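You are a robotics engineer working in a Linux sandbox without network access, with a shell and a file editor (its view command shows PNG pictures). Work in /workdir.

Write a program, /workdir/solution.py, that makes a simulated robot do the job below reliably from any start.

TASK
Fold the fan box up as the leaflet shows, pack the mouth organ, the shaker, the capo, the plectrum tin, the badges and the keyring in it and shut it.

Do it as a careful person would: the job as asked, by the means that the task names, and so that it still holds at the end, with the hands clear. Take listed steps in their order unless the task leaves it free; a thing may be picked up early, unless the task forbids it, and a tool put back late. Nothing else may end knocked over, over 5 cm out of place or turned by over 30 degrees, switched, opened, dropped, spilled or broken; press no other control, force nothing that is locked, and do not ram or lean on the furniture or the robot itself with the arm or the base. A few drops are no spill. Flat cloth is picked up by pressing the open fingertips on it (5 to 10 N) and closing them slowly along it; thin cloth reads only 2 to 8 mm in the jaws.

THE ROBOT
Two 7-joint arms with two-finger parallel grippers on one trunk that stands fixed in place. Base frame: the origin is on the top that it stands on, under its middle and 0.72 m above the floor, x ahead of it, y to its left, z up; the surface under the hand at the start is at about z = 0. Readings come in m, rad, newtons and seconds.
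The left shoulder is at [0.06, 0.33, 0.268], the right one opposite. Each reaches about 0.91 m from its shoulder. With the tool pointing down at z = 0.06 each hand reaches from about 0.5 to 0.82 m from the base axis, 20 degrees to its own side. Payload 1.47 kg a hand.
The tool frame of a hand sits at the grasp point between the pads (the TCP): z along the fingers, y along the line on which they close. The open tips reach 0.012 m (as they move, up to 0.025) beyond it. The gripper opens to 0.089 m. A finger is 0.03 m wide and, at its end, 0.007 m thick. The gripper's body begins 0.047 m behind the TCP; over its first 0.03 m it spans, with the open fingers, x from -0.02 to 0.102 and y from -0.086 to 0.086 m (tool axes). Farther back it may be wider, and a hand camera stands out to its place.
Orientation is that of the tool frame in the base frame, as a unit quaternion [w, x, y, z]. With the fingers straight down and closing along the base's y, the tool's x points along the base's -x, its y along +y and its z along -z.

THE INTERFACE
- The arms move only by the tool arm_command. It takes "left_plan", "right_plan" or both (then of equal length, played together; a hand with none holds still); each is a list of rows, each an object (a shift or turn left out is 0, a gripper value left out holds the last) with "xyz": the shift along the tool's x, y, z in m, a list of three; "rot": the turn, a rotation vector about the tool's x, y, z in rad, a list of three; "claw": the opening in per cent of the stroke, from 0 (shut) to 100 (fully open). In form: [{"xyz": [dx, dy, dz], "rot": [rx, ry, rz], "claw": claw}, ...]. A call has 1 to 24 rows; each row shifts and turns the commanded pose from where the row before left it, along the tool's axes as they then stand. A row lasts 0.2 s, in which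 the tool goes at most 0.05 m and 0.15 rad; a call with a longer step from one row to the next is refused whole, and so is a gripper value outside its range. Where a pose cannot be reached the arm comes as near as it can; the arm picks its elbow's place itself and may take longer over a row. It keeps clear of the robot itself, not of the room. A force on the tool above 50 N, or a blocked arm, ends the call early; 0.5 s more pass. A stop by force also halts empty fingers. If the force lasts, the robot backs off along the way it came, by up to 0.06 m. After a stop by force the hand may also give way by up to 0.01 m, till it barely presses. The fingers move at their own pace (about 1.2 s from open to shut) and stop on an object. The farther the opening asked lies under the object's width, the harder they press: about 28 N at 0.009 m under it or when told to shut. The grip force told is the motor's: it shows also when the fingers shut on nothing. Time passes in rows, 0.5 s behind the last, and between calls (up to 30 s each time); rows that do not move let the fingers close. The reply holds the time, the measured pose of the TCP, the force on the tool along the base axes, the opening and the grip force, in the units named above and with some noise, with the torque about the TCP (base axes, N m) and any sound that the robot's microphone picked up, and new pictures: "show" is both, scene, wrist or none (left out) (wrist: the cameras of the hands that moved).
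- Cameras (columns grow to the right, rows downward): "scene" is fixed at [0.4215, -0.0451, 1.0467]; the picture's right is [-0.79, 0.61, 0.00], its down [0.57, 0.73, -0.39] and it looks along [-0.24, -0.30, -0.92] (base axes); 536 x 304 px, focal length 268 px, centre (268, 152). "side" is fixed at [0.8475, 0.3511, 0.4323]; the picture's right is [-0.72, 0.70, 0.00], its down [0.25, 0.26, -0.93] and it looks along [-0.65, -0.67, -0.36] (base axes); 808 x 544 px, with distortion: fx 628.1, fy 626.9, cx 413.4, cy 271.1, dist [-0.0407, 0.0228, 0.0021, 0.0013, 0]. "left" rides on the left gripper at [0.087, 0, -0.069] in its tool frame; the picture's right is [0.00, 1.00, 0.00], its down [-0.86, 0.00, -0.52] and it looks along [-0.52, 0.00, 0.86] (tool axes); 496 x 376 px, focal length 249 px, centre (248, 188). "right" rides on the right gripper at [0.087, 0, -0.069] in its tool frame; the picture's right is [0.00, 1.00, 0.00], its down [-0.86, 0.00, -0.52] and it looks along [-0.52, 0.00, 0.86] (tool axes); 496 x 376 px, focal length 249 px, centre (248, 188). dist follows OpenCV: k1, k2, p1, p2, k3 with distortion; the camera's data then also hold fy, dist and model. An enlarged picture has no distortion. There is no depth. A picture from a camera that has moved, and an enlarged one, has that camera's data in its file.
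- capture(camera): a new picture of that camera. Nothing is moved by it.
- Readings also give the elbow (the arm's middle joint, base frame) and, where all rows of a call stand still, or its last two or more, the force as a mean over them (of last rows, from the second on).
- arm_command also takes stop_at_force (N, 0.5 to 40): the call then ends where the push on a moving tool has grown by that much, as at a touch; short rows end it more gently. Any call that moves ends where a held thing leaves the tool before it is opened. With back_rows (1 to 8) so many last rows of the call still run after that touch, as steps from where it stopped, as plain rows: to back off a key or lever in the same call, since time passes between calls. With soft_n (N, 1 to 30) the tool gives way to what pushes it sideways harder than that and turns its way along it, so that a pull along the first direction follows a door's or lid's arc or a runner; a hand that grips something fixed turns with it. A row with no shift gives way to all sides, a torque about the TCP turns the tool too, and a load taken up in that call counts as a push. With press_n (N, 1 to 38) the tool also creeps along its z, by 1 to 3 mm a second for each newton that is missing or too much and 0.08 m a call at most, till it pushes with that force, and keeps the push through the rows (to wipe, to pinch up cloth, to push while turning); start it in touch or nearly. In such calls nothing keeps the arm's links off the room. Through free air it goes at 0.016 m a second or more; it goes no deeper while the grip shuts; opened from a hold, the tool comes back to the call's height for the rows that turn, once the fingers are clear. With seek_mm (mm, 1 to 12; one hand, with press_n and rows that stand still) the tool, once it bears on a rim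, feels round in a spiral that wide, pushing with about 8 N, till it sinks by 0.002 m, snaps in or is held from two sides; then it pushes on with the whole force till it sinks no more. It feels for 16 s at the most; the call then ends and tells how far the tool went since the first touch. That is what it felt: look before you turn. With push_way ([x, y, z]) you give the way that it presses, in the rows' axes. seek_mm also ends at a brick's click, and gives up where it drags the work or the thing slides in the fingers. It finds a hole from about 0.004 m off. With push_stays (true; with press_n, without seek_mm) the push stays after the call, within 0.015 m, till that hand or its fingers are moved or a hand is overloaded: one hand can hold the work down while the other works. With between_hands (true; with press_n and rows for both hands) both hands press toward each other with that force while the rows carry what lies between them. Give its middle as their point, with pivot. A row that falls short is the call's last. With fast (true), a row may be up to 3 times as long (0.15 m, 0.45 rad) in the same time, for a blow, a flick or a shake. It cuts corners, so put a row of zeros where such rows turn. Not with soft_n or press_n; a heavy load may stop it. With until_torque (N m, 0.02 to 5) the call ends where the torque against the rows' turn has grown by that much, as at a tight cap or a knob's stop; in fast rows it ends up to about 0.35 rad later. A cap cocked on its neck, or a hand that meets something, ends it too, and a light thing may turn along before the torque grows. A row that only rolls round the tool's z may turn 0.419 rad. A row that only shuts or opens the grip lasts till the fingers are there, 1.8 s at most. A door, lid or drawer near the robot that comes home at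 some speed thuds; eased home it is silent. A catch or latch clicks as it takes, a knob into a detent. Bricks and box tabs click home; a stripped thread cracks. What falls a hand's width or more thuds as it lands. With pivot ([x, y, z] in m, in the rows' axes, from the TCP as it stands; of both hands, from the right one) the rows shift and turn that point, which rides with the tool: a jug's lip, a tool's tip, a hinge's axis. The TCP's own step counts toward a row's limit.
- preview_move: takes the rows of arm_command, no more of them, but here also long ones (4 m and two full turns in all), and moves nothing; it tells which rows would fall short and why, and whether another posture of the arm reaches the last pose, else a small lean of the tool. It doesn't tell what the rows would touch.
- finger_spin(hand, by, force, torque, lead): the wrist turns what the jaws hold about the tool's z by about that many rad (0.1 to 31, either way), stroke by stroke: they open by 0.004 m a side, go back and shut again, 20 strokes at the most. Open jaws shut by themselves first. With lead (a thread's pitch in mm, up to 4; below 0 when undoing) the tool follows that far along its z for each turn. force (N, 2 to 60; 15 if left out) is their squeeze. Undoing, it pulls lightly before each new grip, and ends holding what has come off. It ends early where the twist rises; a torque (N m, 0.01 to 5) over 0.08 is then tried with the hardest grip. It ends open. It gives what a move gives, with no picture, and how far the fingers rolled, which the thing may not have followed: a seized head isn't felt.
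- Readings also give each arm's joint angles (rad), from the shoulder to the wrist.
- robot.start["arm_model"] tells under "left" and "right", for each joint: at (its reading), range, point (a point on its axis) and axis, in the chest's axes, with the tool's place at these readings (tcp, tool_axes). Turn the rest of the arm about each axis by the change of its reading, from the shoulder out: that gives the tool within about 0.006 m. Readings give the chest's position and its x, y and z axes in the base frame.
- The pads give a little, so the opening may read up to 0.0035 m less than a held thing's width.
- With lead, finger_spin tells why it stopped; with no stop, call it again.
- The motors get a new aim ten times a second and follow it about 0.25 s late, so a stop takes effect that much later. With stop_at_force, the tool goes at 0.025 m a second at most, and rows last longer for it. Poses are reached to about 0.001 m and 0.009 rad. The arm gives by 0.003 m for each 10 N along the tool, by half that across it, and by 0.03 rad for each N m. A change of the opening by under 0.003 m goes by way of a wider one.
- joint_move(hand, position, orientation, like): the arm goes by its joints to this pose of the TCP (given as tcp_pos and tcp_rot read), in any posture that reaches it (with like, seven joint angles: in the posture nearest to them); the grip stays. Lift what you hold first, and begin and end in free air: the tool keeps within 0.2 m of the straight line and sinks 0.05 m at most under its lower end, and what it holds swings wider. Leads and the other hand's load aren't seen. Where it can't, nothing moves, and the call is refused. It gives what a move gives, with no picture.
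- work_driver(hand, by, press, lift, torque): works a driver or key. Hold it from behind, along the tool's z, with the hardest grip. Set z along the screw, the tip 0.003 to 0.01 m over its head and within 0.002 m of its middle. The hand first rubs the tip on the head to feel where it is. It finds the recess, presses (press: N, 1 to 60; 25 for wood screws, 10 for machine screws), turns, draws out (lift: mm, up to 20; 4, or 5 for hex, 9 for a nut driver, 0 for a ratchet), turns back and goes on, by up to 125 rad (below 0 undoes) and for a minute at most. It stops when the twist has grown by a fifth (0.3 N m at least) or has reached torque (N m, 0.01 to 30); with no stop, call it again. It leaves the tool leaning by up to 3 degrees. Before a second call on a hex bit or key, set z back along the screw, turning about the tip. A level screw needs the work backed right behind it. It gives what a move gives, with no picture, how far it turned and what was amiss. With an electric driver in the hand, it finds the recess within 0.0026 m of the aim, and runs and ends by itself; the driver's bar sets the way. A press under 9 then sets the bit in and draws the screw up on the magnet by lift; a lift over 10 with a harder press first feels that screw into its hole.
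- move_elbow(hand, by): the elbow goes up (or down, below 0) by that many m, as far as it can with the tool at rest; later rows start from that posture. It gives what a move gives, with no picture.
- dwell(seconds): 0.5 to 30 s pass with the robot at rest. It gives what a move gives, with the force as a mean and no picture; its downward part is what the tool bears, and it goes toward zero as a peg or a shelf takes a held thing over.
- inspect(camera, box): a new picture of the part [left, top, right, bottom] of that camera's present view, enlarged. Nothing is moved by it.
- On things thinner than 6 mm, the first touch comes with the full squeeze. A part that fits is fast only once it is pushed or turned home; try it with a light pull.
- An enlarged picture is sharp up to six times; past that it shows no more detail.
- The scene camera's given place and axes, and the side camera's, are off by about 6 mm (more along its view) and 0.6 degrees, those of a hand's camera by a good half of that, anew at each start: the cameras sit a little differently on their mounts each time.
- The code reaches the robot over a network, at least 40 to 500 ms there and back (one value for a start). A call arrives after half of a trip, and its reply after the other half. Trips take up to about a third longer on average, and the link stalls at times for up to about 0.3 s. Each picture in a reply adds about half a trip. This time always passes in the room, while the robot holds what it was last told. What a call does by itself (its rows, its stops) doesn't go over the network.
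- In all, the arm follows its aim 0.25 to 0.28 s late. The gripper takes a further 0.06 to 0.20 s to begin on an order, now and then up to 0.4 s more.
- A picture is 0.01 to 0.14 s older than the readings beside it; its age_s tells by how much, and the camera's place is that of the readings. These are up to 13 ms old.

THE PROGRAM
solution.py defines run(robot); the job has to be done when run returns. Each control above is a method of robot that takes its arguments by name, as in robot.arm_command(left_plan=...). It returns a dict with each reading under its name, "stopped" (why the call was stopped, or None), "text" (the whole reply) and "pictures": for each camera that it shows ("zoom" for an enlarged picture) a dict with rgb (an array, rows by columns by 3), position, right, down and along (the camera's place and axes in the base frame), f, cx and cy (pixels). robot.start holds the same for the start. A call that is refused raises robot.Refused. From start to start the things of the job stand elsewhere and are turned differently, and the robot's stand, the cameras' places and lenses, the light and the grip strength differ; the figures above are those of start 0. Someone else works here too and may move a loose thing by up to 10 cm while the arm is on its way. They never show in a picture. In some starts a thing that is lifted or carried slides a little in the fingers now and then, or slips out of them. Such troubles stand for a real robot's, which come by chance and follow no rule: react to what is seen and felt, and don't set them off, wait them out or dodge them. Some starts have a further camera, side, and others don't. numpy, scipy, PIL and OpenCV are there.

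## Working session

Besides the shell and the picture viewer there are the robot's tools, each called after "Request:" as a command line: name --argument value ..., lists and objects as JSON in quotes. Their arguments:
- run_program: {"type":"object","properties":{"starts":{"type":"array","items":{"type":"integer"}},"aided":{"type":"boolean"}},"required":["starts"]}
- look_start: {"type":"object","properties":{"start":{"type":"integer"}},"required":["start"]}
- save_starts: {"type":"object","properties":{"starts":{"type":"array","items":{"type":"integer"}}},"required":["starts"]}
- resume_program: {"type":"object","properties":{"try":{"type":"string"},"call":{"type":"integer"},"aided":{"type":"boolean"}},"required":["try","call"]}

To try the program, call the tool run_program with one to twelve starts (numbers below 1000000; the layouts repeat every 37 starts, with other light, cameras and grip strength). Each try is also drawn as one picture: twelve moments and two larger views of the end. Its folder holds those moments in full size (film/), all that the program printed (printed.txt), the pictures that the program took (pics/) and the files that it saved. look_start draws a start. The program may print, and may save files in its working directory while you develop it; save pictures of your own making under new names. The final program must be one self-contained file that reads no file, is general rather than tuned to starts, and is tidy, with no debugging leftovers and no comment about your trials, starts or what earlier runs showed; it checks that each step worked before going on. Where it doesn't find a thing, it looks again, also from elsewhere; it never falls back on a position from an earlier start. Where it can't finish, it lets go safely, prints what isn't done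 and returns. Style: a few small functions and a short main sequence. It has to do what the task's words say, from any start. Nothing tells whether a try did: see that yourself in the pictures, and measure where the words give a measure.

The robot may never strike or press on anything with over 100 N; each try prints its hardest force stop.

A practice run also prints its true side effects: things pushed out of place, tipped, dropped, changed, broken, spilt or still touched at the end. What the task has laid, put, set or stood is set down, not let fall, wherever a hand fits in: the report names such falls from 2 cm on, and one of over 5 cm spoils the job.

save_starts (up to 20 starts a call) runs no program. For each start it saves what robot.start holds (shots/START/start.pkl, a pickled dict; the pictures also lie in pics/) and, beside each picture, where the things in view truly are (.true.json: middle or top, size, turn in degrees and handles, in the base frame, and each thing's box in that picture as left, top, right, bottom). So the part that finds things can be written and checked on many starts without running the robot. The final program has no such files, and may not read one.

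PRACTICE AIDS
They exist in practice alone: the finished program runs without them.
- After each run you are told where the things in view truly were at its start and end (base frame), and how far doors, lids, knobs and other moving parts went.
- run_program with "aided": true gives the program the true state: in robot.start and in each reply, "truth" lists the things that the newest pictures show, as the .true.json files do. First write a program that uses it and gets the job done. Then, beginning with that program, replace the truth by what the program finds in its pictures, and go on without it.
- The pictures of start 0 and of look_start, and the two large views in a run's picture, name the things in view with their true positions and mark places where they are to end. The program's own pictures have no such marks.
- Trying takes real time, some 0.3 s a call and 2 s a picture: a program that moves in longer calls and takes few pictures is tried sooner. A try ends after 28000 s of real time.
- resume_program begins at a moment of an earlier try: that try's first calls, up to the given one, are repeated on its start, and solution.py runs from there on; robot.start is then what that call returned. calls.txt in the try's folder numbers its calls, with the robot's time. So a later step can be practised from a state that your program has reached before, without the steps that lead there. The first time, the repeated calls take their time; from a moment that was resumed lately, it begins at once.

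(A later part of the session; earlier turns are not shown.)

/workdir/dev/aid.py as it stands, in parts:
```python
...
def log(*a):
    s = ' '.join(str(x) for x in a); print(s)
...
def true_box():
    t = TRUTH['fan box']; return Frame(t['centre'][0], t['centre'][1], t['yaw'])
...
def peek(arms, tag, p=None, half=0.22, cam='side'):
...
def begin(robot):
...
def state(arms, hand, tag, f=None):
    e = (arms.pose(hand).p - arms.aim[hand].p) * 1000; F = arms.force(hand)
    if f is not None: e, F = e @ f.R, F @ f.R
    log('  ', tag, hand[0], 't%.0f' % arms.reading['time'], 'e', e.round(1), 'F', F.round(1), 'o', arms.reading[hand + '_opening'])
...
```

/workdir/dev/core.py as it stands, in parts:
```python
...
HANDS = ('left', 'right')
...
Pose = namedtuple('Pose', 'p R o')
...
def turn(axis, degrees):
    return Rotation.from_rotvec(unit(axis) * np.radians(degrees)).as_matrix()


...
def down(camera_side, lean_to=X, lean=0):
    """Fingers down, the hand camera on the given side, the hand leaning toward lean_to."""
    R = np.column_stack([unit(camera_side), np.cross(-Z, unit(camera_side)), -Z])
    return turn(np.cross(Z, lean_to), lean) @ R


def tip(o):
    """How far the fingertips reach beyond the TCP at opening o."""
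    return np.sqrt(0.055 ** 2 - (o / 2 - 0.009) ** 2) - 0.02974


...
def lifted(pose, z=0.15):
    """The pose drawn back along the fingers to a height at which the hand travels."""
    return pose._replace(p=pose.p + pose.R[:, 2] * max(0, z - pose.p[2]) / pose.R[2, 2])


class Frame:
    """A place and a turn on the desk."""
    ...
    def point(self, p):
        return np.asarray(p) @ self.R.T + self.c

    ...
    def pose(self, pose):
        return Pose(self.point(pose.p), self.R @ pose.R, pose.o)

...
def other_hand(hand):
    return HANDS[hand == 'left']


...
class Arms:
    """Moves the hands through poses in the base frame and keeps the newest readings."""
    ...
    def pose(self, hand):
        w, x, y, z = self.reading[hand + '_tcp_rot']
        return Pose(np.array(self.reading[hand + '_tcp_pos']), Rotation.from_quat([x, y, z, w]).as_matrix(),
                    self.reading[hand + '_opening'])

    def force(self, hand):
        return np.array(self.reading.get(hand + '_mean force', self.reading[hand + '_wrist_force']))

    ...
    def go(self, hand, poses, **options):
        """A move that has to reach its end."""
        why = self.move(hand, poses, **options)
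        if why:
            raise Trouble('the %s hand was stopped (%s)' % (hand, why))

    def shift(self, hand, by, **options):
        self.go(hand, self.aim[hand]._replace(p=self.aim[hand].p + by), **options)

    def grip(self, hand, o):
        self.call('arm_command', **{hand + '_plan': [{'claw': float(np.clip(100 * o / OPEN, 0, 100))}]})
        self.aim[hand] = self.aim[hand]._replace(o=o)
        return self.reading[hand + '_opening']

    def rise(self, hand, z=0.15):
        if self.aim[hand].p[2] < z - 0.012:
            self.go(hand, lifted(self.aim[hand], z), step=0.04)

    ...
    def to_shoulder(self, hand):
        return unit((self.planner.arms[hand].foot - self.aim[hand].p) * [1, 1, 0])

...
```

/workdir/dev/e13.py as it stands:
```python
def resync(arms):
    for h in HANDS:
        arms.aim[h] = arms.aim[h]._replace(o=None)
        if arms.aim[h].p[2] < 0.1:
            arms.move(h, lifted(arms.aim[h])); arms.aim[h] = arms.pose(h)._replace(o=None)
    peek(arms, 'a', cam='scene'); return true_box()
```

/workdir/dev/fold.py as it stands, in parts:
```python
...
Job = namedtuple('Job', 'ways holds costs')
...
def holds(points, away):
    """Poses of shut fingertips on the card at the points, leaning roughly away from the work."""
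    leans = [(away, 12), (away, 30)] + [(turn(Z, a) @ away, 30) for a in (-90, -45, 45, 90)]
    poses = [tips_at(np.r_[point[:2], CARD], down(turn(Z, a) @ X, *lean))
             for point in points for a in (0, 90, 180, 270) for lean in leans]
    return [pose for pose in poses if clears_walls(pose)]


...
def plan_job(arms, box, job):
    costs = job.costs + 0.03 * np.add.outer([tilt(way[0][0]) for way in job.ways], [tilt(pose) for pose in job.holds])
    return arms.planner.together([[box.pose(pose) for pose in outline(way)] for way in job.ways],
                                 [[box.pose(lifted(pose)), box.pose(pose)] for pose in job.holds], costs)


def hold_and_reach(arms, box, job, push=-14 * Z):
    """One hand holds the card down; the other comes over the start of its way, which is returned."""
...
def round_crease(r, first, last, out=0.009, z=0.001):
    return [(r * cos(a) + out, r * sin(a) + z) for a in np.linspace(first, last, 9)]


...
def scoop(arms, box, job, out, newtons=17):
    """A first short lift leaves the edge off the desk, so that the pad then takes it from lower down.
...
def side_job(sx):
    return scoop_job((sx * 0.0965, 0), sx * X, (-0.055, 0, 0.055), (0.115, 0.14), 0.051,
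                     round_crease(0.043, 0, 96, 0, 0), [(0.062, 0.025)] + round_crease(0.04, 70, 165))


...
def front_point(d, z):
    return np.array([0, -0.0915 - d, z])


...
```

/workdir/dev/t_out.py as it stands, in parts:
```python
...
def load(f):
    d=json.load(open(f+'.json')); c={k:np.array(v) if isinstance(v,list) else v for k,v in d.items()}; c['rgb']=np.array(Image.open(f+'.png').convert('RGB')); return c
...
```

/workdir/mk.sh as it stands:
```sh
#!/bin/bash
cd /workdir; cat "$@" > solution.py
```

```bash
cd /workdir && tail -3 runs/039_start17/calls.txt && cat >> dev/fold.py <<'E'


def lock_job():
    """The outer fingertip stands the wall up while the inner one rolls the inner wall over the ears and down."""
    def prongs(camera, slant, d, z, lean, o):
        R = turn(X, lean) @ turn(Y, slant) @ down(camera * X)
        return Pose(front_point(d, z) - R @ [0, camera * o / 2, tip(o)], R, o)
    steps = [(0.099, 0.05, 35, 0.036), (0.044, 0.051, 35, 0.036), (0.0196, 0.046, 35, 0.036), (0.008, 0.044, 28, 0.036),
             (0.004, 0.042, 18, 0.036), (0.003, 0.038, 0, 0.036)]
    steps += [(0.003, z, 0, o) for z, o in zip(np.linspace(0.035, 0.024, 6), np.linspace(0.032, 0.012, 6))]
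    ways = [[[prongs(camera, slant, *step) for step in steps]] for camera in (1, -1) for slant in (0, -12, 12)]
    return Job(ways, holds([(x, y) for x in (-0.03, 0.03) for y in (0.04, 0.115)], Y), 0)
E
cat > dev/e19.py <<'E'
def sounds(arms):
    return [l for l in arms.reading['text'].split('\n') if 'click' in l or 'sound' in l or 'heard' in l]
def lock(arms, box):
    hand, (path,) = hold_and_reach(arms, box, lock_job()); F = box.point([0, -0.09, 0.04])
    arms.go(hand, path[0])
    for a, b in ((1, 2), (2, 3), (3, 4), (4, 5), (5, 6), (6, 8), (8, 10), (10, 12)):
        arms.go(hand, path[a:b], step=0.01, rest=2); state(arms, hand, 'lock', box); sounds(arms) and log(sounds(arms)); peek(arms, 'lock', F, 0.16)
        if np.linalg.norm(arms.force(hand)) > 20: break
    else:
        arms.grip(hand, 0); state(arms, hand, 'pinch', box); sounds(arms) and log(sounds(arms)); peek(arms, 'pinch', F, 0.16)
        arms.shift(hand, -0.006 * Z, step=0.002, rest=2); state(arms, hand, 'down', box); sounds(arms) and log(sounds(arms)); peek(arms, 'down', F, 0.16)
    arms.grip(hand, 0.03); arms.rise(hand); arms.rise(other_hand(hand)); peek(arms, 'free', F, 0.16)
def run(robot):
    arms = begin(robot); box = resync(arms)
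    lock(arms, box)
E
./mk.sh dev/core.py dev/aid.py dev/fold.py dev/e13.py dev/e19.py
python - <<'E'
exec(open('/workdir/solution.py').read())
for w in (0,3):
  for p in lock_job().ways[w][0][::4]: print(p.p+p.R@[0,p.o/2,tip(p.o)], p.p+p.R@[0,-p.o/2,tip(p.o)], p.R[:,2])
E
```

```text
157 292.3 s arm_command
158 293.5 s arm_command
159 293.6 s inspect
[ 0.     -0.1905  0.05  ] [ 0.     -0.161   0.0706] [ 0.      0.5736 -0.8192]
[ 0.     -0.0955  0.042 ] [ 0.     -0.0613  0.0531] [ 0.      0.309  -0.9511]
[ 0.     -0.0945  0.0306] [ 0.     -0.0705  0.0306] [ 0.  0. -1.]
[ 0.     -0.161   0.0706] [ 0.     -0.1905  0.05  ] [ 0.      0.5736 -0.8192]
[ 0.     -0.0613  0.0531] [ 0.     -0.0955  0.042 ] [ 0.      0.309  -0.9511]
[ 0.     -0.0705  0.0306] [ 0.     -0.0945  0.0306] [ 0.  0. -1.]
```

Request:
resume_program --try "runs/039_start17" --call 159 --aided true

```text
start 17: the program ran to its end; ended at 338 s after 34 calls; force stops 0; side effects: none; picture: runs/040_start17/film.png
truly, at the start (base frame, m): fan box middle [0.275, 0.207, 0.002], turned 6.0 degrees; mouth organ middle [0.392, -0.1, 0.019], turned 180.0 degrees; fan box inside top [0.274, 0.208, 0.003], turned 6.0 degrees; shaker middle [0.386, -0.26, 0.018], turned -179.0 degrees; capo middle [0.389, -0.18, 0.017], turned 176.0 degrees; plectrum tin middle [0.282, -0.096, 0.016], turned 175.0 degrees; badges middle [0.276, -0.256, 0.017], turned 178.0 degrees; keyring middle [0.279, -0.176, 0.018], turned -178.0 degrees; fan box right front ear middle [0.408, 0.102, 0.002], turned to -0.0 degrees (shut 90.0, open 0.0); fan box inner wall middle [0.292, 0.033, 0.002], turned to 0.0 degrees (shut 90.0, open 0.0); fan box wall top middle [0.289, 0.061, 0.002], turned to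 -0.0 degrees (shut 90.0, open 0.0); fan box right side middle [0.396, 0.219, 0.002], turned to 0.0 degrees (shut 90.0, open 0.0); fan box front wall middle [0.286, 0.09, 0.002], turned to -0.0 degrees (shut 90.0, open 0.0); gift board middle [0.344, -0.179, 0.004], turned 178.0 degrees; fan box right back ear middle [0.384, 0.335, 0.002], turned to 0.0 degrees (shut 90.0, open 0.0); fan box left front ear middle [0.165, 0.078, 0.002], turned to -0.0 degrees (shut 90.0, open 0.0)
truly, at the end (base frame, m): fan box middle [0.342, 0.189, 0.002], turned 11.0 degrees; mouth organ middle [0.392, -0.1, 0.019], turned 180.0 degrees; fan box inside top [0.341, 0.191, 0.003], turned 11.0 degrees; shaker middle [0.386, -0.26, 0.018], turned -179.0 degrees; capo middle [0.389, -0.18, 0.017], turned 176.0 degrees; plectrum tin middle [0.282, -0.096, 0.016], turned 175.0 degrees; badges middle [0.276, -0.256, 0.017], turned 178.0 degrees; keyring middle [0.279, -0.176, 0.018], turned -178.0 degrees; fan box inner wall middle [0.364, 0.074, 0.071], turned to 51.7 degrees (shut 90.0, open 0.0); fan box wall top middle [0.366, 0.067, 0.045], turned to 6.9 degrees (shut 90.0, open 0.0); fan box front wall middle [0.362, 0.084, 0.022], turned to 52.1 degrees (shut 90.0, open 0.0); fan box right back ear middle [0.395, 0.295, 0.031], turned to 79.4 degrees (shut 90.0, open 0.0); fan box left front ear middle [0.287, 0.083, 0.033], turned to 78.5 degrees (shut 90.0, open 0.0); fan box right front ear middle [0.43, 0.112, 0.031], turned to 80.2 degrees (shut 90.0, open 0.0); fan box back wall middle [0.319, 0.304, 0.002], turned to -0.0 degrees (shut 90.0, open 0.0); fan box left back ear middle [0.249, 0.269, 0.033], turned to 74.5 degrees (shut 90.0, open 0.0)
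truly, parts that move: fan box right front ear turns from 90 (shut) to 0 (open) degrees: -0 at the start, -0 to 129.3 on the way, 80.2 at the end; fan box inner wall turns from 90 (shut) to 0 (open) degrees: 0 at the start, -1.5 to 98.9 on the way, 51.7 at the end; fan box wall top turns from 90 (shut) to 0 (open) degrees: -0 at the start, -0 to 18.2 on the way, 6.9 at the end; fan box right side turns from 90 (shut) to 0 (open) degrees: 0 at the start, 0 to 89.6 on the way, 80.5 at the end; fan box front wall turns from 90 (shut) to 0 (open) degrees: -0 at the start, -0 to 94.7 on the way, 52.1 at the end; fan box right back ear turns from 90 (shut) to 0 (open) degrees: 0 at the start, 0 to 80.2 on the way, 79.4 at the end; fan box left front ear turns from 90 (shut) to 0 (open) degrees: -0 at the start, -0 to 112.8 on the way, 78.5 at the end; fan box left side turns from 90 (shut) to 0 (open) degrees: 76.8 at the start, 74 to 76.8 on the way, 74 at the end
   a [0.341, 0.189, 0.002] 11.0 0 fw=38 iw=46 lbe=75 lfe=78 ls=74 rbe=79 rfe=79 rs=83 wt=6
  plan right 0 41 room 0.042
    press [-1.4 -2.5  1.5]
   holder moved [-0.6  1.1 -0.5] [-1.17 -2.58 15.29]
   lock r t308 e [-0.3 -0.8 -0.1] F [ 0.9 -0.8  1.1] o 0.0358
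   lock [0.342, 0.189, 0.002] 11.0 0 fw=60 iw=63 lbe=74 lfe=79 rbe=79 rfe=83 wt=8
   lock r t310 e [-0.2 -0.8  0.4] F [ 0.6 -1.   2. ] o 0.0358
   lock [0.342, 0.189, 0.002] 11.0 0 fw=77 iw=72 lbe=74 lfe=85 rbe=79 rfe=87 wt=10
   lock r t312 e [0.  0.9 1.8] F [ 0.1 -0.7  4.7] o 0.0364
   lock [0.342, 0.189, 0.002] 11.0 0 fw=91 iw=71 lbe=74 lfe=106 rbe=79 rfe=91 wt=10
   lock r t314 e [-0.   3.5  6.4] F [-2.  -0.4 10.5] o 0.0377
   lock [0.342, 0.189, 0.002] 11.0 0 fw=95 iw=72 lbe=74 lfe=113 rbe=79 rfe=129 wt=11
   lock r t317 e [0.9 0.4 4.9] F [-1.4 -2.4 12.5] o 0.0392
   lock [0.342, 0.189, 0.002] 11.0 0 fw=93 iw=78 lbe=74 lfe=109 rbe=79 rfe=106 wt=10
   lock r t319 e [ 1.4 -0.5  5.1] F [ 0.  -3.2 11.2] o 0.0326
   lock [0.342, 0.189, 0.002] 11.0 0 fw=92 iw=78 lbe=74 lfe=107 rbe=79 rfe=104 wt=9
   lock r t321 e [1.3 1.7 7.5] F [-1.2 -3.1 13.9] o 0.0312
   lock [0.342, 0.189, 0.002] 11.0 0 fw=92 iw=76 lbe=74 lfe=100 rbe=79 rfe=99 wt=9
   lock r t324 e [1.1 1.8 5.5] F [ 0.2 -0.7 11.3] o 0.0341
   lock [0.342, 0.189, 0.002] 11.0 0 fw=86 iw=78 lbe=74 lfe=90 rbe=79 rfe=89 wt=11
   pinch r t330 e [1.1 1.4 5. ] F [ 0.3 -1.4 10.1] o 0.0341
   pinch [0.342, 0.189, 0.002] 11.0 0 fw=86 iw=78 lbe=74 lfe=89 rbe=79 rfe=89 wt=10
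   down r t332 e [1.4 2.3 7.3] F [-0.7 -1.3 11.8] o 0.0337
   down [0.342, 0.189, 0.002] 11.0 0 fw=87 iw=80 lbe=74 lfe=91 rbe=79 rfe=89 wt=10
   free [0.342, 0.189, 0.002] 11.0 0 fw=52 iw=52 lbe=74 lfe=78 rbe=79 rfe=80 wt=7
```

```bash
cd /workdir && ls runs/040_start17/*.png && python montage.py pics/m.png 3 1500 runs/040_start17/03{07,09,11,13,16,29}*_*.png 2>&1 | tail -1; cat montage.py
```

```text
runs/040_start17/0292_a.png
runs/040_start17/0307_lock.png
runs/040_start17/0309_lock.png
runs/040_start17/0311_lock.png
runs/040_start17/0313_lock.png
runs/040_start17/0316_lock.png
runs/040_start17/0319_lock.png
runs/040_start17/0321_lock.png
runs/040_start17/0323_lock.png
runs/040_start17/0329_pinch.png
runs/040_start17/0332_down.png
runs/040_start17/0337_free.png
runs/040_start17/film.png
import sys
from PIL import Image, ImageDraw
def montage(paths, out, cols=4, w=480, labels=None):
    ims=[Image.open(p).convert('RGB') for p in paths]
    ims=[im.resize((w,int(im.height*w/im.width)), Image.LANCZOS) for im in ims]
    h=max(i.height for i in ims)
    rows=(len(ims)+cols-1)//cols
    M=Image.new('RGB',(cols*w,rows*h))
    d=ImageDraw.Draw(M)
    for k,im in enumerate(ims):
        M.paste(im,((k%cols)*w,(k//cols)*h))
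        d.text(((k%cols)*w+3,(k//cols)*h+3),labels[k] if labels else paths[k][-32:],fill=(255,255,0))
    M.save(out)
if __name__=='__main__':
    montage(sys.argv[4:],sys.argv[1],int(sys.argv[2]),int(sys.argv[3]))
```

```bash
cd /workdir && python montage.py pics/m.png 3 520 runs/040_start17/03{07,09,11,13,16,29}*_*.png
```

```text
(no output)
```

View /workdir/pics/m.png

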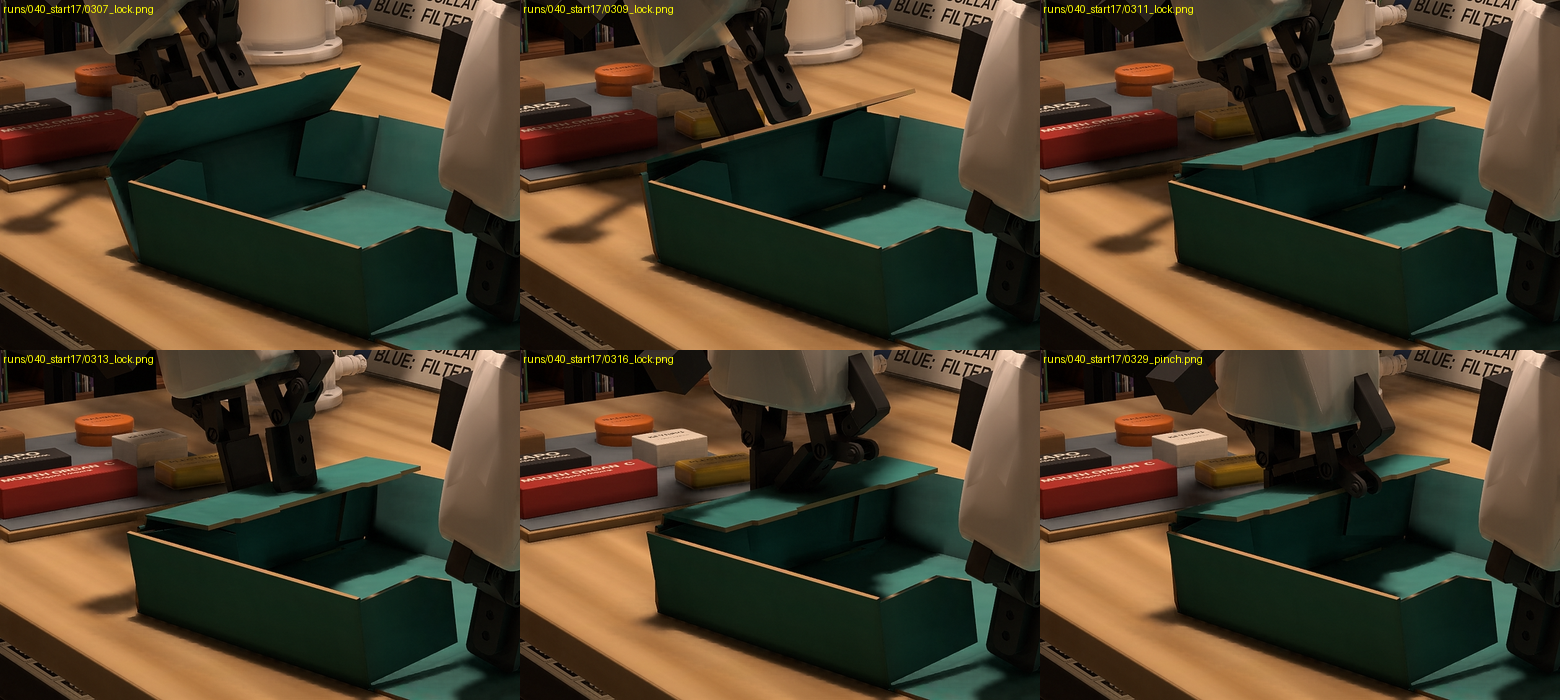

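```bash
cd /workdir && python - <<'E'
s=open('dev/fold.py').read()
a=s.index("    steps = [(0.099"); b=s.index("    ways = [[[prongs")
s=s[:a]+'''    steps = [(0.105, 0.035, 50, 0.05), (0.05, 0.04, 50, 0.05), (0.022, 0.045, 50, 0.05), (0.005, 0.047, 50, 0.05)]
    steps += [(0.005, 0.047 - 0.001 * k, 50 - 10 * k, 0.05 - 0.0036 * k) for k in range(1, 6)]
    steps += [(0.004, 0.042 - 0.004 * k, 0, 0.032 - 0.004 * k) for k in range(1, 6)]
'''+s[b:]
open('dev/fold.py','w').write(s)
s=open('dev/e19.py').read()
s=s.replace("((1, 2), (2, 3), (3, 4), (4, 5), (5, 6), (6, 8), (8, 10), (10, 12))","((1, 3), (3, 4), (4, 6), (6, 7), (7, 8), (8, 9), (9, 10), (10, 11), (11, 12), (12, 14))")
open('dev/e19.py','w').write(s)
E
./mk.sh dev/core.py dev/aid.py dev/fold.py dev/e13.py dev/e19.py
```

```text
(no output)
```

Request:
resume_program --try "runs/039_start17" --call 159 --aided true

```text
start 17: the program ran to its end; ended at 330 s after 29 calls; force stops 0; side effects: none; picture: runs/041_start17/film.png
truly, at the start (base frame, m): fan box middle [0.275, 0.207, 0.002], turned 6.0 degrees; mouth organ middle [0.392, -0.1, 0.019], turned 180.0 degrees; fan box inside top [0.274, 0.208, 0.003], turned 6.0 degrees; shaker middle [0.386, -0.26, 0.018], turned -179.0 degrees; capo middle [0.389, -0.18, 0.017], turned 176.0 degrees; plectrum tin middle [0.282, -0.096, 0.016], turned 175.0 degrees; badges middle [0.276, -0.256, 0.017], turned 178.0 degrees; keyring middle [0.279, -0.176, 0.018], turned -178.0 degrees; fan box right front ear middle [0.408, 0.102, 0.002], turned to -0.0 degrees (shut 90.0, open 0.0); fan box inner wall middle [0.292, 0.033, 0.002], turned to 0.0 degrees (shut 90.0, open 0.0); fan box wall top middle [0.289, 0.061, 0.002],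 turned to -0.0 degrees (shut 90.0, open 0.0); fan box right side middle [0.396, 0.219, 0.002], turned to 0.0 degrees (shut 90.0, open 0.0); fan box front wall middle [0.286, 0.09, 0.002], turned to -0.0 degrees (shut 90.0, open 0.0); gift board middle [0.344, -0.179, 0.004], turned 178.0 degrees; fan box right back ear middle [0.384, 0.335, 0.002], turned to 0.0 degrees (shut 90.0, open 0.0); fan box left front ear middle [0.165, 0.078, 0.002], turned to -0.0 degrees (shut 90.0, open 0.0)
truly, at the end (base frame, m): fan box middle [0.341, 0.192, 0.002], turned 11.0 degrees; mouth organ middle [0.392, -0.1, 0.019], turned 180.0 degrees; fan box inside top [0.341, 0.194, 0.003], turned 11.0 degrees; shaker middle [0.386, -0.26, 0.018], turned -179.0 degrees; capo middle [0.389, -0.18, 0.017], turned 176.0 degrees; plectrum tin middle [0.282, -0.096, 0.016], turned 175.0 degrees; badges middle [0.276, -0.256, 0.017], turned 178.0 degrees; keyring middle [0.279, -0.176, 0.018], turned -178.0 degrees; fan box inner wall middle [0.364, 0.077, 0.071], turned to 51.7 degrees (shut 90.0, open 0.0); fan box wall top middle [0.365, 0.07, 0.045], turned to 6.9 degrees (shut 90.0, open 0.0); fan box front wall middle [0.362, 0.087, 0.022], turned to 52.5 degrees (shut 90.0, open 0.0); fan box left front ear middle [0.286, 0.085, 0.033], turned to 78.5 degrees (shut 90.0, open 0.0); fan box right front ear middle [0.429, 0.115, 0.031], turned to 80.9 degrees (shut 90.0, open 0.0); fan box right back ear middle [0.394, 0.298, 0.031], turned to 79.4 degrees (shut 90.0, open 0.0); fan box back wall middle [0.319, 0.307, 0.002], turned to -0.0 degrees (shut 90.0, open 0.0); fan box left back ear middle [0.248, 0.271, 0.033], turned to 74.5 degrees (shut 90.0, open 0.0)
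truly, parts that move: fan box right front ear turns from 90 (shut) to 0 (open) degrees: -0 at the start, -0 to 107 on the way, 80.9 at the end; fan box inner wall turns from 90 (shut) to 0 (open) degrees: 0 at the start, 0 to 86.4 on the way, 51.7 at the end; fan box wall top turns from 90 (shut) to 0 (open) degrees: -0 at the start, -0 to 12.7 on the way, 6.9 at the end; fan box right side turns from 90 (shut) to 0 (open) degrees: 0 at the start, 0 to 83.1 on the way, 83.1 at the end; fan box front wall turns from 90 (shut) to 0 (open) degrees: -0 at the start, -0 to 92.5 on the way, 52.5 at the end; fan box right back ear turns from 90 (shut) to 0 (open) degrees: 0 at the start, 0 to 79.4 on the way, 79.4 at the end; fan box left front ear turns from 90 (shut) to 0 (open) degrees: -0 at the start, -0 to 103.5 on the way, 78.5 at the end; fan box left side turns from 90 (shut) to 0 (open) degrees: 74 at the start, 74 to 74 on the way, 74 at the end
   a [0.341, 0.189, 0.002] 11.0 0 fw=38 iw=46 lfe=78 ls=74 rbe=79 rfe=79 rs=83 wt=6
  plan right 0 41 room 0.042
    press [-2.3 -0.4  2.6]
   holder moved [-0.6  0.6 -0.5] [-2.04 -0.4  16.36]
   lock r t308 e [-0.1 -0.4  0.6] F [-0.1 -0.9  0.7] o 0.0502
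   lock [0.342, 0.189, 0.002] 11.0 0 fw=71 iw=59 lbe=74 lfe=83 rbe=79 rfe=86 wt=8
   lock r t310 e [ 0.6 -1.2  0.7] F [ 0.8 -2.4  0.6] o 0.0503
   lock [0.341, 0.189, 0.002] 11.0 0 fw=83 iw=52 lbe=74 lfe=87 rbe=79 rfe=88 wt=7
   lock r t313 e [0.1 2.7 2.3] F [-0.7 -0.4  4.2] o 0.0436
   lock [0.341, 0.189, 0.002] 11.0 0 fw=90 iw=67 lbe=74 lfe=97 rbe=79 rfe=90 wt=9
   lock r t315 e [0.7 3.6 6.8] F [-2.   1.4  9.2] o 0.0409
   lock [0.341, 0.189, 0.002] 11.0 0 fw=90 iw=73 lbe=74 lfe=99 rbe=79 rfe=91 wt=9
   lock r t317 e [ 0.5  5.7 10.8] F [-1.7  1.8 13.6] o 0.0376
   lock [0.341, 0.189, 0.002] 11.0 0 fw=91 iw=80 lbe=74 lfe=101 rbe=79 rfe=98 wt=8
   lock r t320 e [ 0.8  7.5 13.8] F [-2.9  2.1 19.6] o 0.0349
   lock [0.341, 0.189, 0.002] 11.0 0 fw=92 iw=84 lbe=74 lfe=103 rbe=79 rfe=107 wt=10
   lock r t322 e [ 1.1  6.4 15.9] F [-6.7 -2.4 25.6] o 0.0317
   lock [0.341, 0.189, 0.002] 11.0 0 fw=92 iw=86 lbe=74 lfe=103 rbe=79 rfe=105 wt=11
  stop right stopped in row 3 (right hand): the held thing left the tool; the commanded pose is now the measured one
   free [0.341, 0.192, 0.002] 11.0 0 fw=52 iw=52 lbe=74 lfe=78 rbe=79 rfe=81 wt=7
```

```bash
cd /workdir && python montage.py pics/m.png 2 780 runs/041_start17/03{09,12,14,19}*_*.png
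```

```text
Traceback (most recent call last):
  File "/workdir/montage.py", line 15, in <module>
    montage(sys.argv[4:],sys.argv[1],int(sys.argv[2]),int(sys.argv[3]))
    ~~~~~~~^^^^^^^^^^^^^^^^^^^^^^^^^^^^^^^^^^^^^^^^^^^^^^^^^^^^^^^^^^^^
  File "/workdir/montage.py", line 4, in montage
    ims=[Image.open(p).convert('RGB') for p in paths]
         ~~~~~~~~~~^^^
FileNotFoundError: [Errno 2] No such file or directory: 'runs/041_start17/0309*_*.png'
```

View /workdir/pics/m.png

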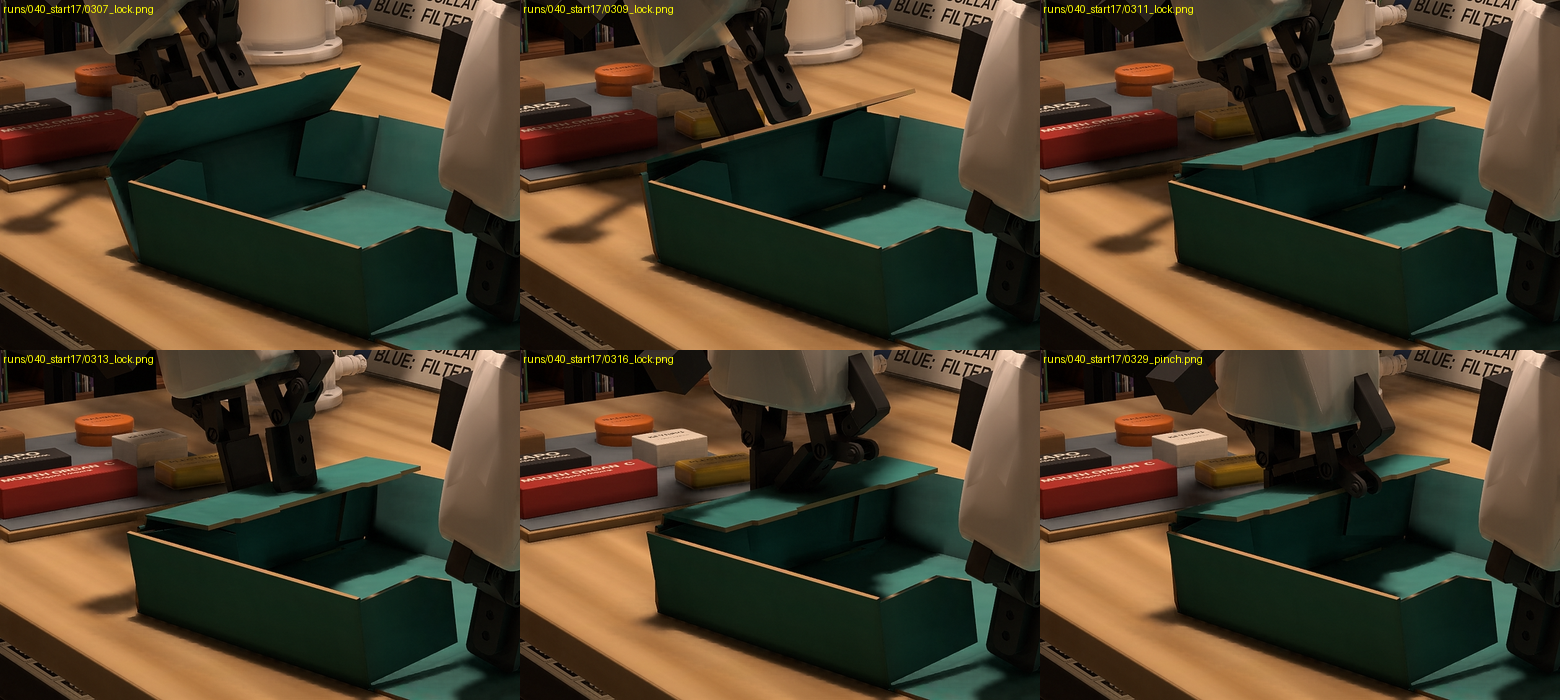

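```bash
cd /workdir && python montage.py pics/m.png 2 780 $(ls runs/041_start17/*_lock.png | sed -n '2p;3p;4p;6p')
```

```text
(no output)
```

View /workdir/pics/m.png

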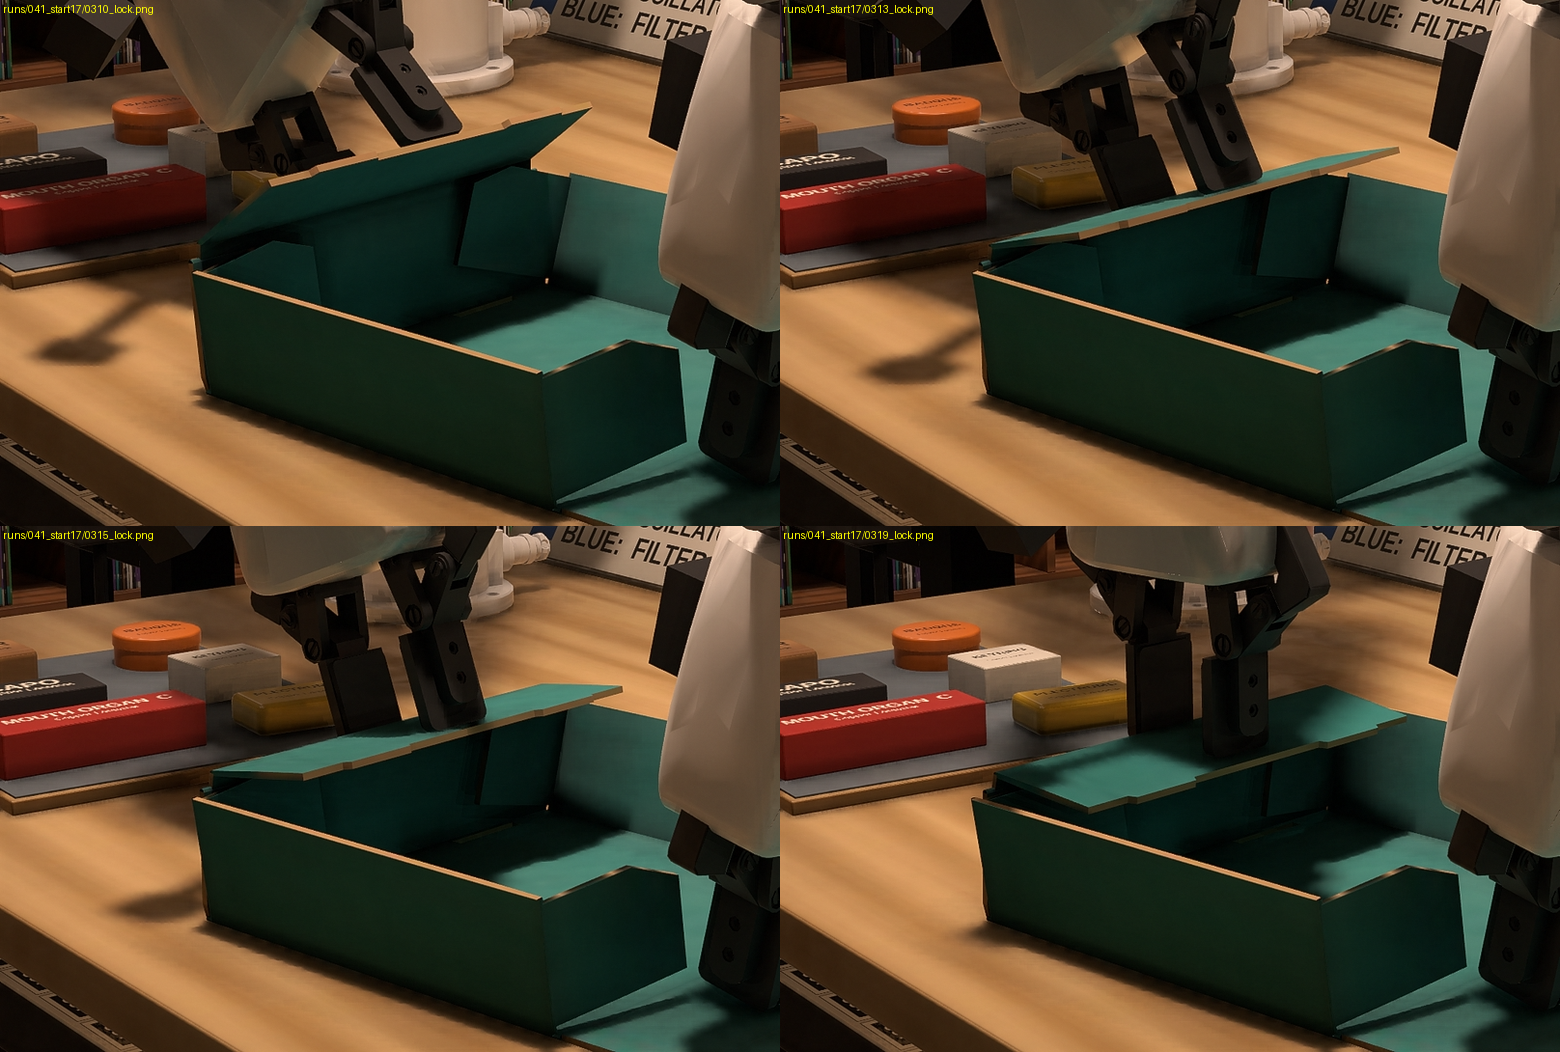

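```bash
cd /workdir && python - <<'E'
s=open('dev/fold.py').read()
s=s.replace("[(0.062, 0.025)] + round_crease(0.04, 70, 165))","[(0.062, 0.025)] + round_crease(0.04, 70, 142) + [(-0.033, 0.024), (-0.043, 0.02), (-0.044, 0.012)])")
open('dev/fold.py','w').write(s)
E
cat > dev/e20.py <<'E'
def side_test(arms, box, sx):
    hand, sweep = scoop(arms, box, side_job(sx), sx * X)
    above = lifted(sweep[0], 0.09)
    arms.go(hand, [lifted(arms.aim[hand], 0.09), above._replace(o=None)])
    arms.grip(hand, 0)
    arms.go(hand, sweep[:-1], rest=2); state(arms, hand, 'over', box); peek(arms, 'over', box.c, 0.2)
    arms.go(hand, sweep[-1], step=0.004, rest=2)
    for _ in range(6):
        state(arms, hand, 'over', box); log('z %.4f' % (arms.pose(hand).p[2] - tip(0))); peek(arms, 'over', box.c, 0.2)
        if arms.force(hand)[2] > 33: break
        arms.shift(hand, -Z * 0.004 + arms.to_shoulder(hand) * 0.001, step=0.003, rest=2)
    arms.go(hand, sweep[::-2])
    arms.rise(hand); peek(arms, 'rest', box.c, 0.2)
def run(robot):
    arms = begin(robot); box = resync(arms)
    for sx in (1, -1):
        side_test(arms, box, sx); box = true_box()
    for h in HANDS: arms.rise(h)
    peek(arms, 'end', box.c, 0.2)
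E
./mk.sh dev/core.py dev/aid.py dev/fold.py dev/e13.py dev/e20.py; grep -n "slide(" dev/e1[45].py
```

```text
(no output)
```

Request:
run_program --starts '[17]' --aided true

```text
start 17: the program crashed; ended at 54 s after 34 calls; force stops 0; side effects: fan box is still touched; fan box right side is still touched; picture: runs/042_start17/film.png
truly, at the start (base frame, m): fan box middle [0.275, 0.207, 0.002], turned 6.0 degrees; mouth organ middle [0.392, -0.1, 0.019], turned 180.0 degrees; fan box inside top [0.274, 0.208, 0.003], turned 6.0 degrees; shaker middle [0.386, -0.26, 0.018], turned -179.0 degrees; capo middle [0.389, -0.18, 0.017], turned 176.0 degrees; plectrum tin middle [0.282, -0.096, 0.016], turned 175.0 degrees; badges middle [0.276, -0.256, 0.017], turned 178.0 degrees; keyring middle [0.279, -0.176, 0.018], turned -178.0 degrees; fan box right front ear middle [0.408, 0.102, 0.002], turned to -0.0 degrees (shut 90.0, open 0.0); fan box inner wall middle [0.292, 0.033, 0.002], turned to 0.0 degrees (shut 90.0, open 0.0); fan box wall top middle [0.289, 0.061, 0.002], turned to -0.0 degrees (shut 90.0, open 0.0); fan box right side middle [0.396, 0.219, 0.002], turned to 0.0 degrees (shut 90.0, open 0.0); fan box front wall middle [0.286, 0.09, 0.002], turned to -0.0 degrees (shut 90.0, open 0.0); gift board middle [0.344, -0.179, 0.004], turned 178.0 degrees; fan box right back ear middle [0.384, 0.335, 0.002], turned to 0.0 degrees (shut 90.0, open 0.0); fan box left front ear middle [0.165, 0.078, 0.002], turned to -0.0 degrees (shut 90.0, open 0.0)
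truly, at the end (base frame, m): fan box middle [0.275, 0.206, 0.001], turned 5.0 degrees; mouth organ middle [0.392, -0.1, 0.019], turned 180.0 degrees; fan box inside top [0.275, 0.208, 0.003], turned 5.0 degrees; shaker middle [0.386, -0.26, 0.018], turned -179.0 degrees; capo middle [0.389, -0.18, 0.017], turned 176.0 degrees; plectrum tin middle [0.282, -0.096, 0.016], turned 175.0 degrees; badges middle [0.276, -0.256, 0.017], turned 178.0 degrees; keyring middle [0.279, -0.176, 0.018], turned -178.0 degrees; fan box right side middle [0.347, 0.213, 0.01], turned to 161.7 degrees (shut 90.0, open 0.0); fan box left side middle [0.154, 0.195, 0.002], turned to 0.1 degrees (shut 90.0, open 0.0); fan box right back ear middle [0.347, 0.307, 0.036], turned to -78.9 degrees (shut 90.0, open 0.0); fan box right front ear middle [0.365, 0.12, 0.037], turned to -78.8 degrees (shut 90.0, open 0.0); fan box front wall middle [0.286, 0.089, 0.002], turned to 0.0 degrees (shut 90.0, open 0.0); fan box left front ear middle [0.165, 0.078, 0.002], turned to 0.0 degrees (shut 90.0, open 0.0); fan box back wall middle [0.264, 0.323, 0.001], turned to 0.1 degrees (shut 90.0, open 0.0); fan box left back ear middle [0.143, 0.311, 0.002], turned to 0.1 degrees (shut 90.0, open 0.0)
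truly, parts that move: fan box right front ear turns from 90 (shut) to 0 (open) degrees: -0 at the start, -78.9 to -0 on the way, -78.8 at the end; fan box inner wall turns from 90 (shut) to 0 (open) degrees: 0 at the start, 0 to 0 on the way, -0 at the end; fan box wall top turns from 90 (shut) to 0 (open) degrees: -0 at the start, -0 to -0 on the way, -0 at the end; fan box right side turns from 90 (shut) to 0 (open) degrees: 0 at the start, 0 to 161.7 on the way, 161.7 at the end; fan box front wall turns from 90 (shut) to 0 (open) degrees: -0 at the start, -0 to -0 on the way, 0 at the end; fan box right back ear turns from 90 (shut) to 0 (open) degrees: 0 at the start, -78.9 to 0 on the way, -78.9 at the end; fan box left front ear turns from 90 (shut) to 0 (open) degrees: -0 at the start, -0 to -0 on the way, 0 at the end; fan box left side turns from 90 (shut) to 0 (open) degrees: 0 at the start, 0 to 0.1 on the way, 0.1 at the end
   a [0.275, 0.207, 0.002] 6.0 0 
  plan right 6 52 room 0.024
    press [5.5 7.3 6.8]
    press [-2.8 -0.5 -4.7]
   holder moved [ 0.7 -0.6 -2. ] [-9.63 -1.28 28.84]
   desk r t20 e [1.4 1.6 1.9] F [-0.8 -0.9  2.4] o 0.0498
   push r t22 e [6.3 1.5 4. ] F [6.4 1.6 3. ] o 0.0515
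   push r t23 e [9.9 1.4 3.8] F [12.7  6.3  0.1] o 0.053
   push r t25 e [11.9  0.4  4.6] F [14.8  6.   0.2] o 0.0534
   extra 7.5 mm
   pre r t27 e [10.3 -0.8  3.9] F [11.8  0.5  2.2] o 0.053
   bent r t33 e [4.  0.4 0.3] F [ 3.6 -0.3 -0.4] o 0.0507
   bent [0.275, 0.206, 0.002] 5.0 0 rs=96
   over r t42 e [12.   0.4  7.2] F [13.7  1.4  5.1] o 0.0001
   over [0.275, 0.206, 0.002] 5.0 0 rbe=-18 rfe=-18 rs=143
   over r t44 e [ 9.4  0.9 10.8] F [ 7.7 -4.  12.9] o 0.0001
z 0.0233
   over [0.275, 0.206, 0.001] 5.0 0 rbe=-41 rfe=-41 rs=151
   over r t46 e [6.9 1.5 9.2] F [ 6.3 -1.2  9. ] o 0.0001
z 0.0177
   over [0.275, 0.206, 0.002] 5.0 0 rbe=-71 rfe=-71 rs=159
   over r t48 e [ 6.9  2.4 11.8] F [ 4.4 -3.4 13.5] o 0.0001
z 0.0163
   over [0.275, 0.206, 0.001] 5.0 0 rbe=-76 rfe=-76 rs=160
   over r t50 e [ 7.3  3.2 15.3] F [ 4.2 -3.6 18.5] o 0.0001
z 0.0158
   over [0.275, 0.206, 0.001] 5.0 0 rbe=-78 rfe=-78 rs=161
   over r t52 e [ 7.8  4.  19. ] F [ 4.1 -4.9 22.7] o 0.0001
z 0.0155
   over [0.275, 0.206, 0.001] 5.0 0 rbe=-79 rfe=-79 rs=161
  stop right []
Traceback (most recent call last):
  File "solution.py", line 655, in run
    side_test(arms, box, sx); box = true_box()
    ~~~~~~~~~^^^^^^^^^^^^^^^
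  File "solution.py", line 649, in side_test
    arms.shift(hand, -Z * 0.004 + arms.to_shoulder(hand) * 0.001, step=0.003, rest=2)
    ~~~~~~~~~~^^^^^^^^^^^^^^^^^^^^^^^^^^^^^^^^^^^^^^^^^^^^^^^^^^^^^^^^^^^^^^^^^^^^^^^
  File "solution.py", line 281, in shift
    self.go(hand, self.aim[hand]._replace(p=self.aim[hand].p + by), **options)
    ~~~~~~~^^^^^^^^^^^^^^^^^^^^^^^^^^^^^^^^^^^^^^^^^^^^^^^^^^^^^^^^^^^^^^^^^^^
  File "solution.py", line 278, in go
    raise Trouble('the %s hand was stopped (%s)' % (hand, why))
<run_path>.Trouble: the right hand was stopped (fell short)
```

```bash
cd /workdir && cat > dev/e20.py <<'E'
def overbend(arms, box, hand, sweep):
    arms.go(hand, sweep[:-1]); arms.go(hand, sweep[-1], step=0.004, rest=2)
    for _ in range(4):
        if arms.force(hand)[2] > 13 and arms.pose(hand).p[2] - tip(0) < 0.0185 or arms.force(hand)[2] > 20: break
        arms.shift(hand, -Z * 0.003 + arms.to_shoulder(hand) * 0.001, step=0.003, rest=2)
    state(arms, hand, 'over', box); peek(arms, 'over', box.c, 0.2)
    arms.go(hand, sweep[::-2] + sweep[:1], rest=2); peek(arms, 'rest', box.c, 0.2)
def side_test(arms, box, sx):
    hand, sweep = scoop(arms, box, side_job(sx), sx * X)
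    above = lifted(sweep[0], 0.09)
    arms.go(hand, [lifted(arms.aim[hand], 0.09), above._replace(o=None)])
    arms.grip(hand, 0)
    overbend(arms, box, hand, sweep)
    if sx == 1: overbend(arms, box, hand, sweep)
    arms.rise(hand)
def run(robot):
    arms = begin(robot); box = resync(arms)
    for sx in (1, -1):
        side_test(arms, box, sx); box = true_box()
    for h in HANDS: arms.rise(h)
    peek(arms, 'end', box.c, 0.2)
E
sed -i 's/^def peek(arms, tag, p=None, half=0.22, cam=.side.):/def peek(arms, tag, p=None, half=0.22, cam="side"):\n    if cam not in SIDE: cam = "scene"/' dev/aid.py
./mk.sh dev/core.py dev/aid.py dev/fold.py dev/e13.py dev/e20.py
cat > dev/t_feas.py <<'E'
import pickle, json, glob, types
exec(open('/workdir/solution.py').read())
def start_of(n):
    st = pickle.load(open('/workdir/shots/%d/start.pkl' % n, 'rb'))
    things = {}
    for f in glob.glob('/workdir/shots/%d/pics/*.true.json' % n):
        for t in json.load(open(f))['things']: things[t['name']] = t
    return st, things
if __name__ == '__main__':
  for n in range(20):
    st, th = start_of(n); arms = Arms(types.SimpleNamespace(start=st)); t = th.get('fan box')
    if not t: print(n, 'none'); continue
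    box = Frame(*t['centre'][:2], t['yaw'])
    print(n, box, 'side' in st['pictures'], ['%.3f' % plan_job(arms, box, side_job(s))[0].room for s in (1, -1)])
E
python dev/t_feas.py
```

```text
0 (0.3150, -0.1470, 61.0 deg) True ['0.036', '0.037']
1 (0.2600, 0.1950, 38.0 deg) True ['0.025', '0.031']
2 (0.2670, 0.1890, 11.0 deg) True ['0.023', '0.003']
3 (0.2130, 0.1140, 8.0 deg) True ['0.013', '-0.022']
4 (0.2150, 0.1530, -154.0 deg) True ['-0.009', '0.014']
5 (0.3030, 0.1540, 46.0 deg) True ['0.036', '0.044']
6 (0.3120, 0.1840, 51.0 deg) True ['0.036', '0.044']
7 (0.2940, 0.2270, 34.0 deg) True ['0.032', '0.036']
8 (0.1590, 0.1370, -7.0 deg) True ['0.001', '-0.023']
9 (0.2310, -0.0800, 22.0 deg) True ['0.022', '-0.012']
10 (0.2100, 0.1590, 166.0 deg) True ['-0.023', '0.016']
11 (0.2550, 0.0140, 9.0 deg) True ['0.021', '-0.002']
12 (0.2770, 0.2300, 32.0 deg) True ['0.028', '0.036']
13 (0.2800, 0.1470, -31.0 deg) True ['0.032', '0.003']
14 (0.3700, 0.2400, -1.0 deg) True ['0.036', '0.029']
15 (0.0680, 0.1580, 177.0 deg) True ['0.008', '0.009']
16 (0.3390, 0.1730, 46.0 deg) True ['0.036', '0.044']
17 (0.2750, 0.2070, 6.0 deg) True ['0.024', '0.016']
18 (0.1630, -0.1300, 7.0 deg) True ['0.006', '-0.026']
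19 (0.2420, 0.2180, -163.0 deg) True ['0.002', '0.023']
```

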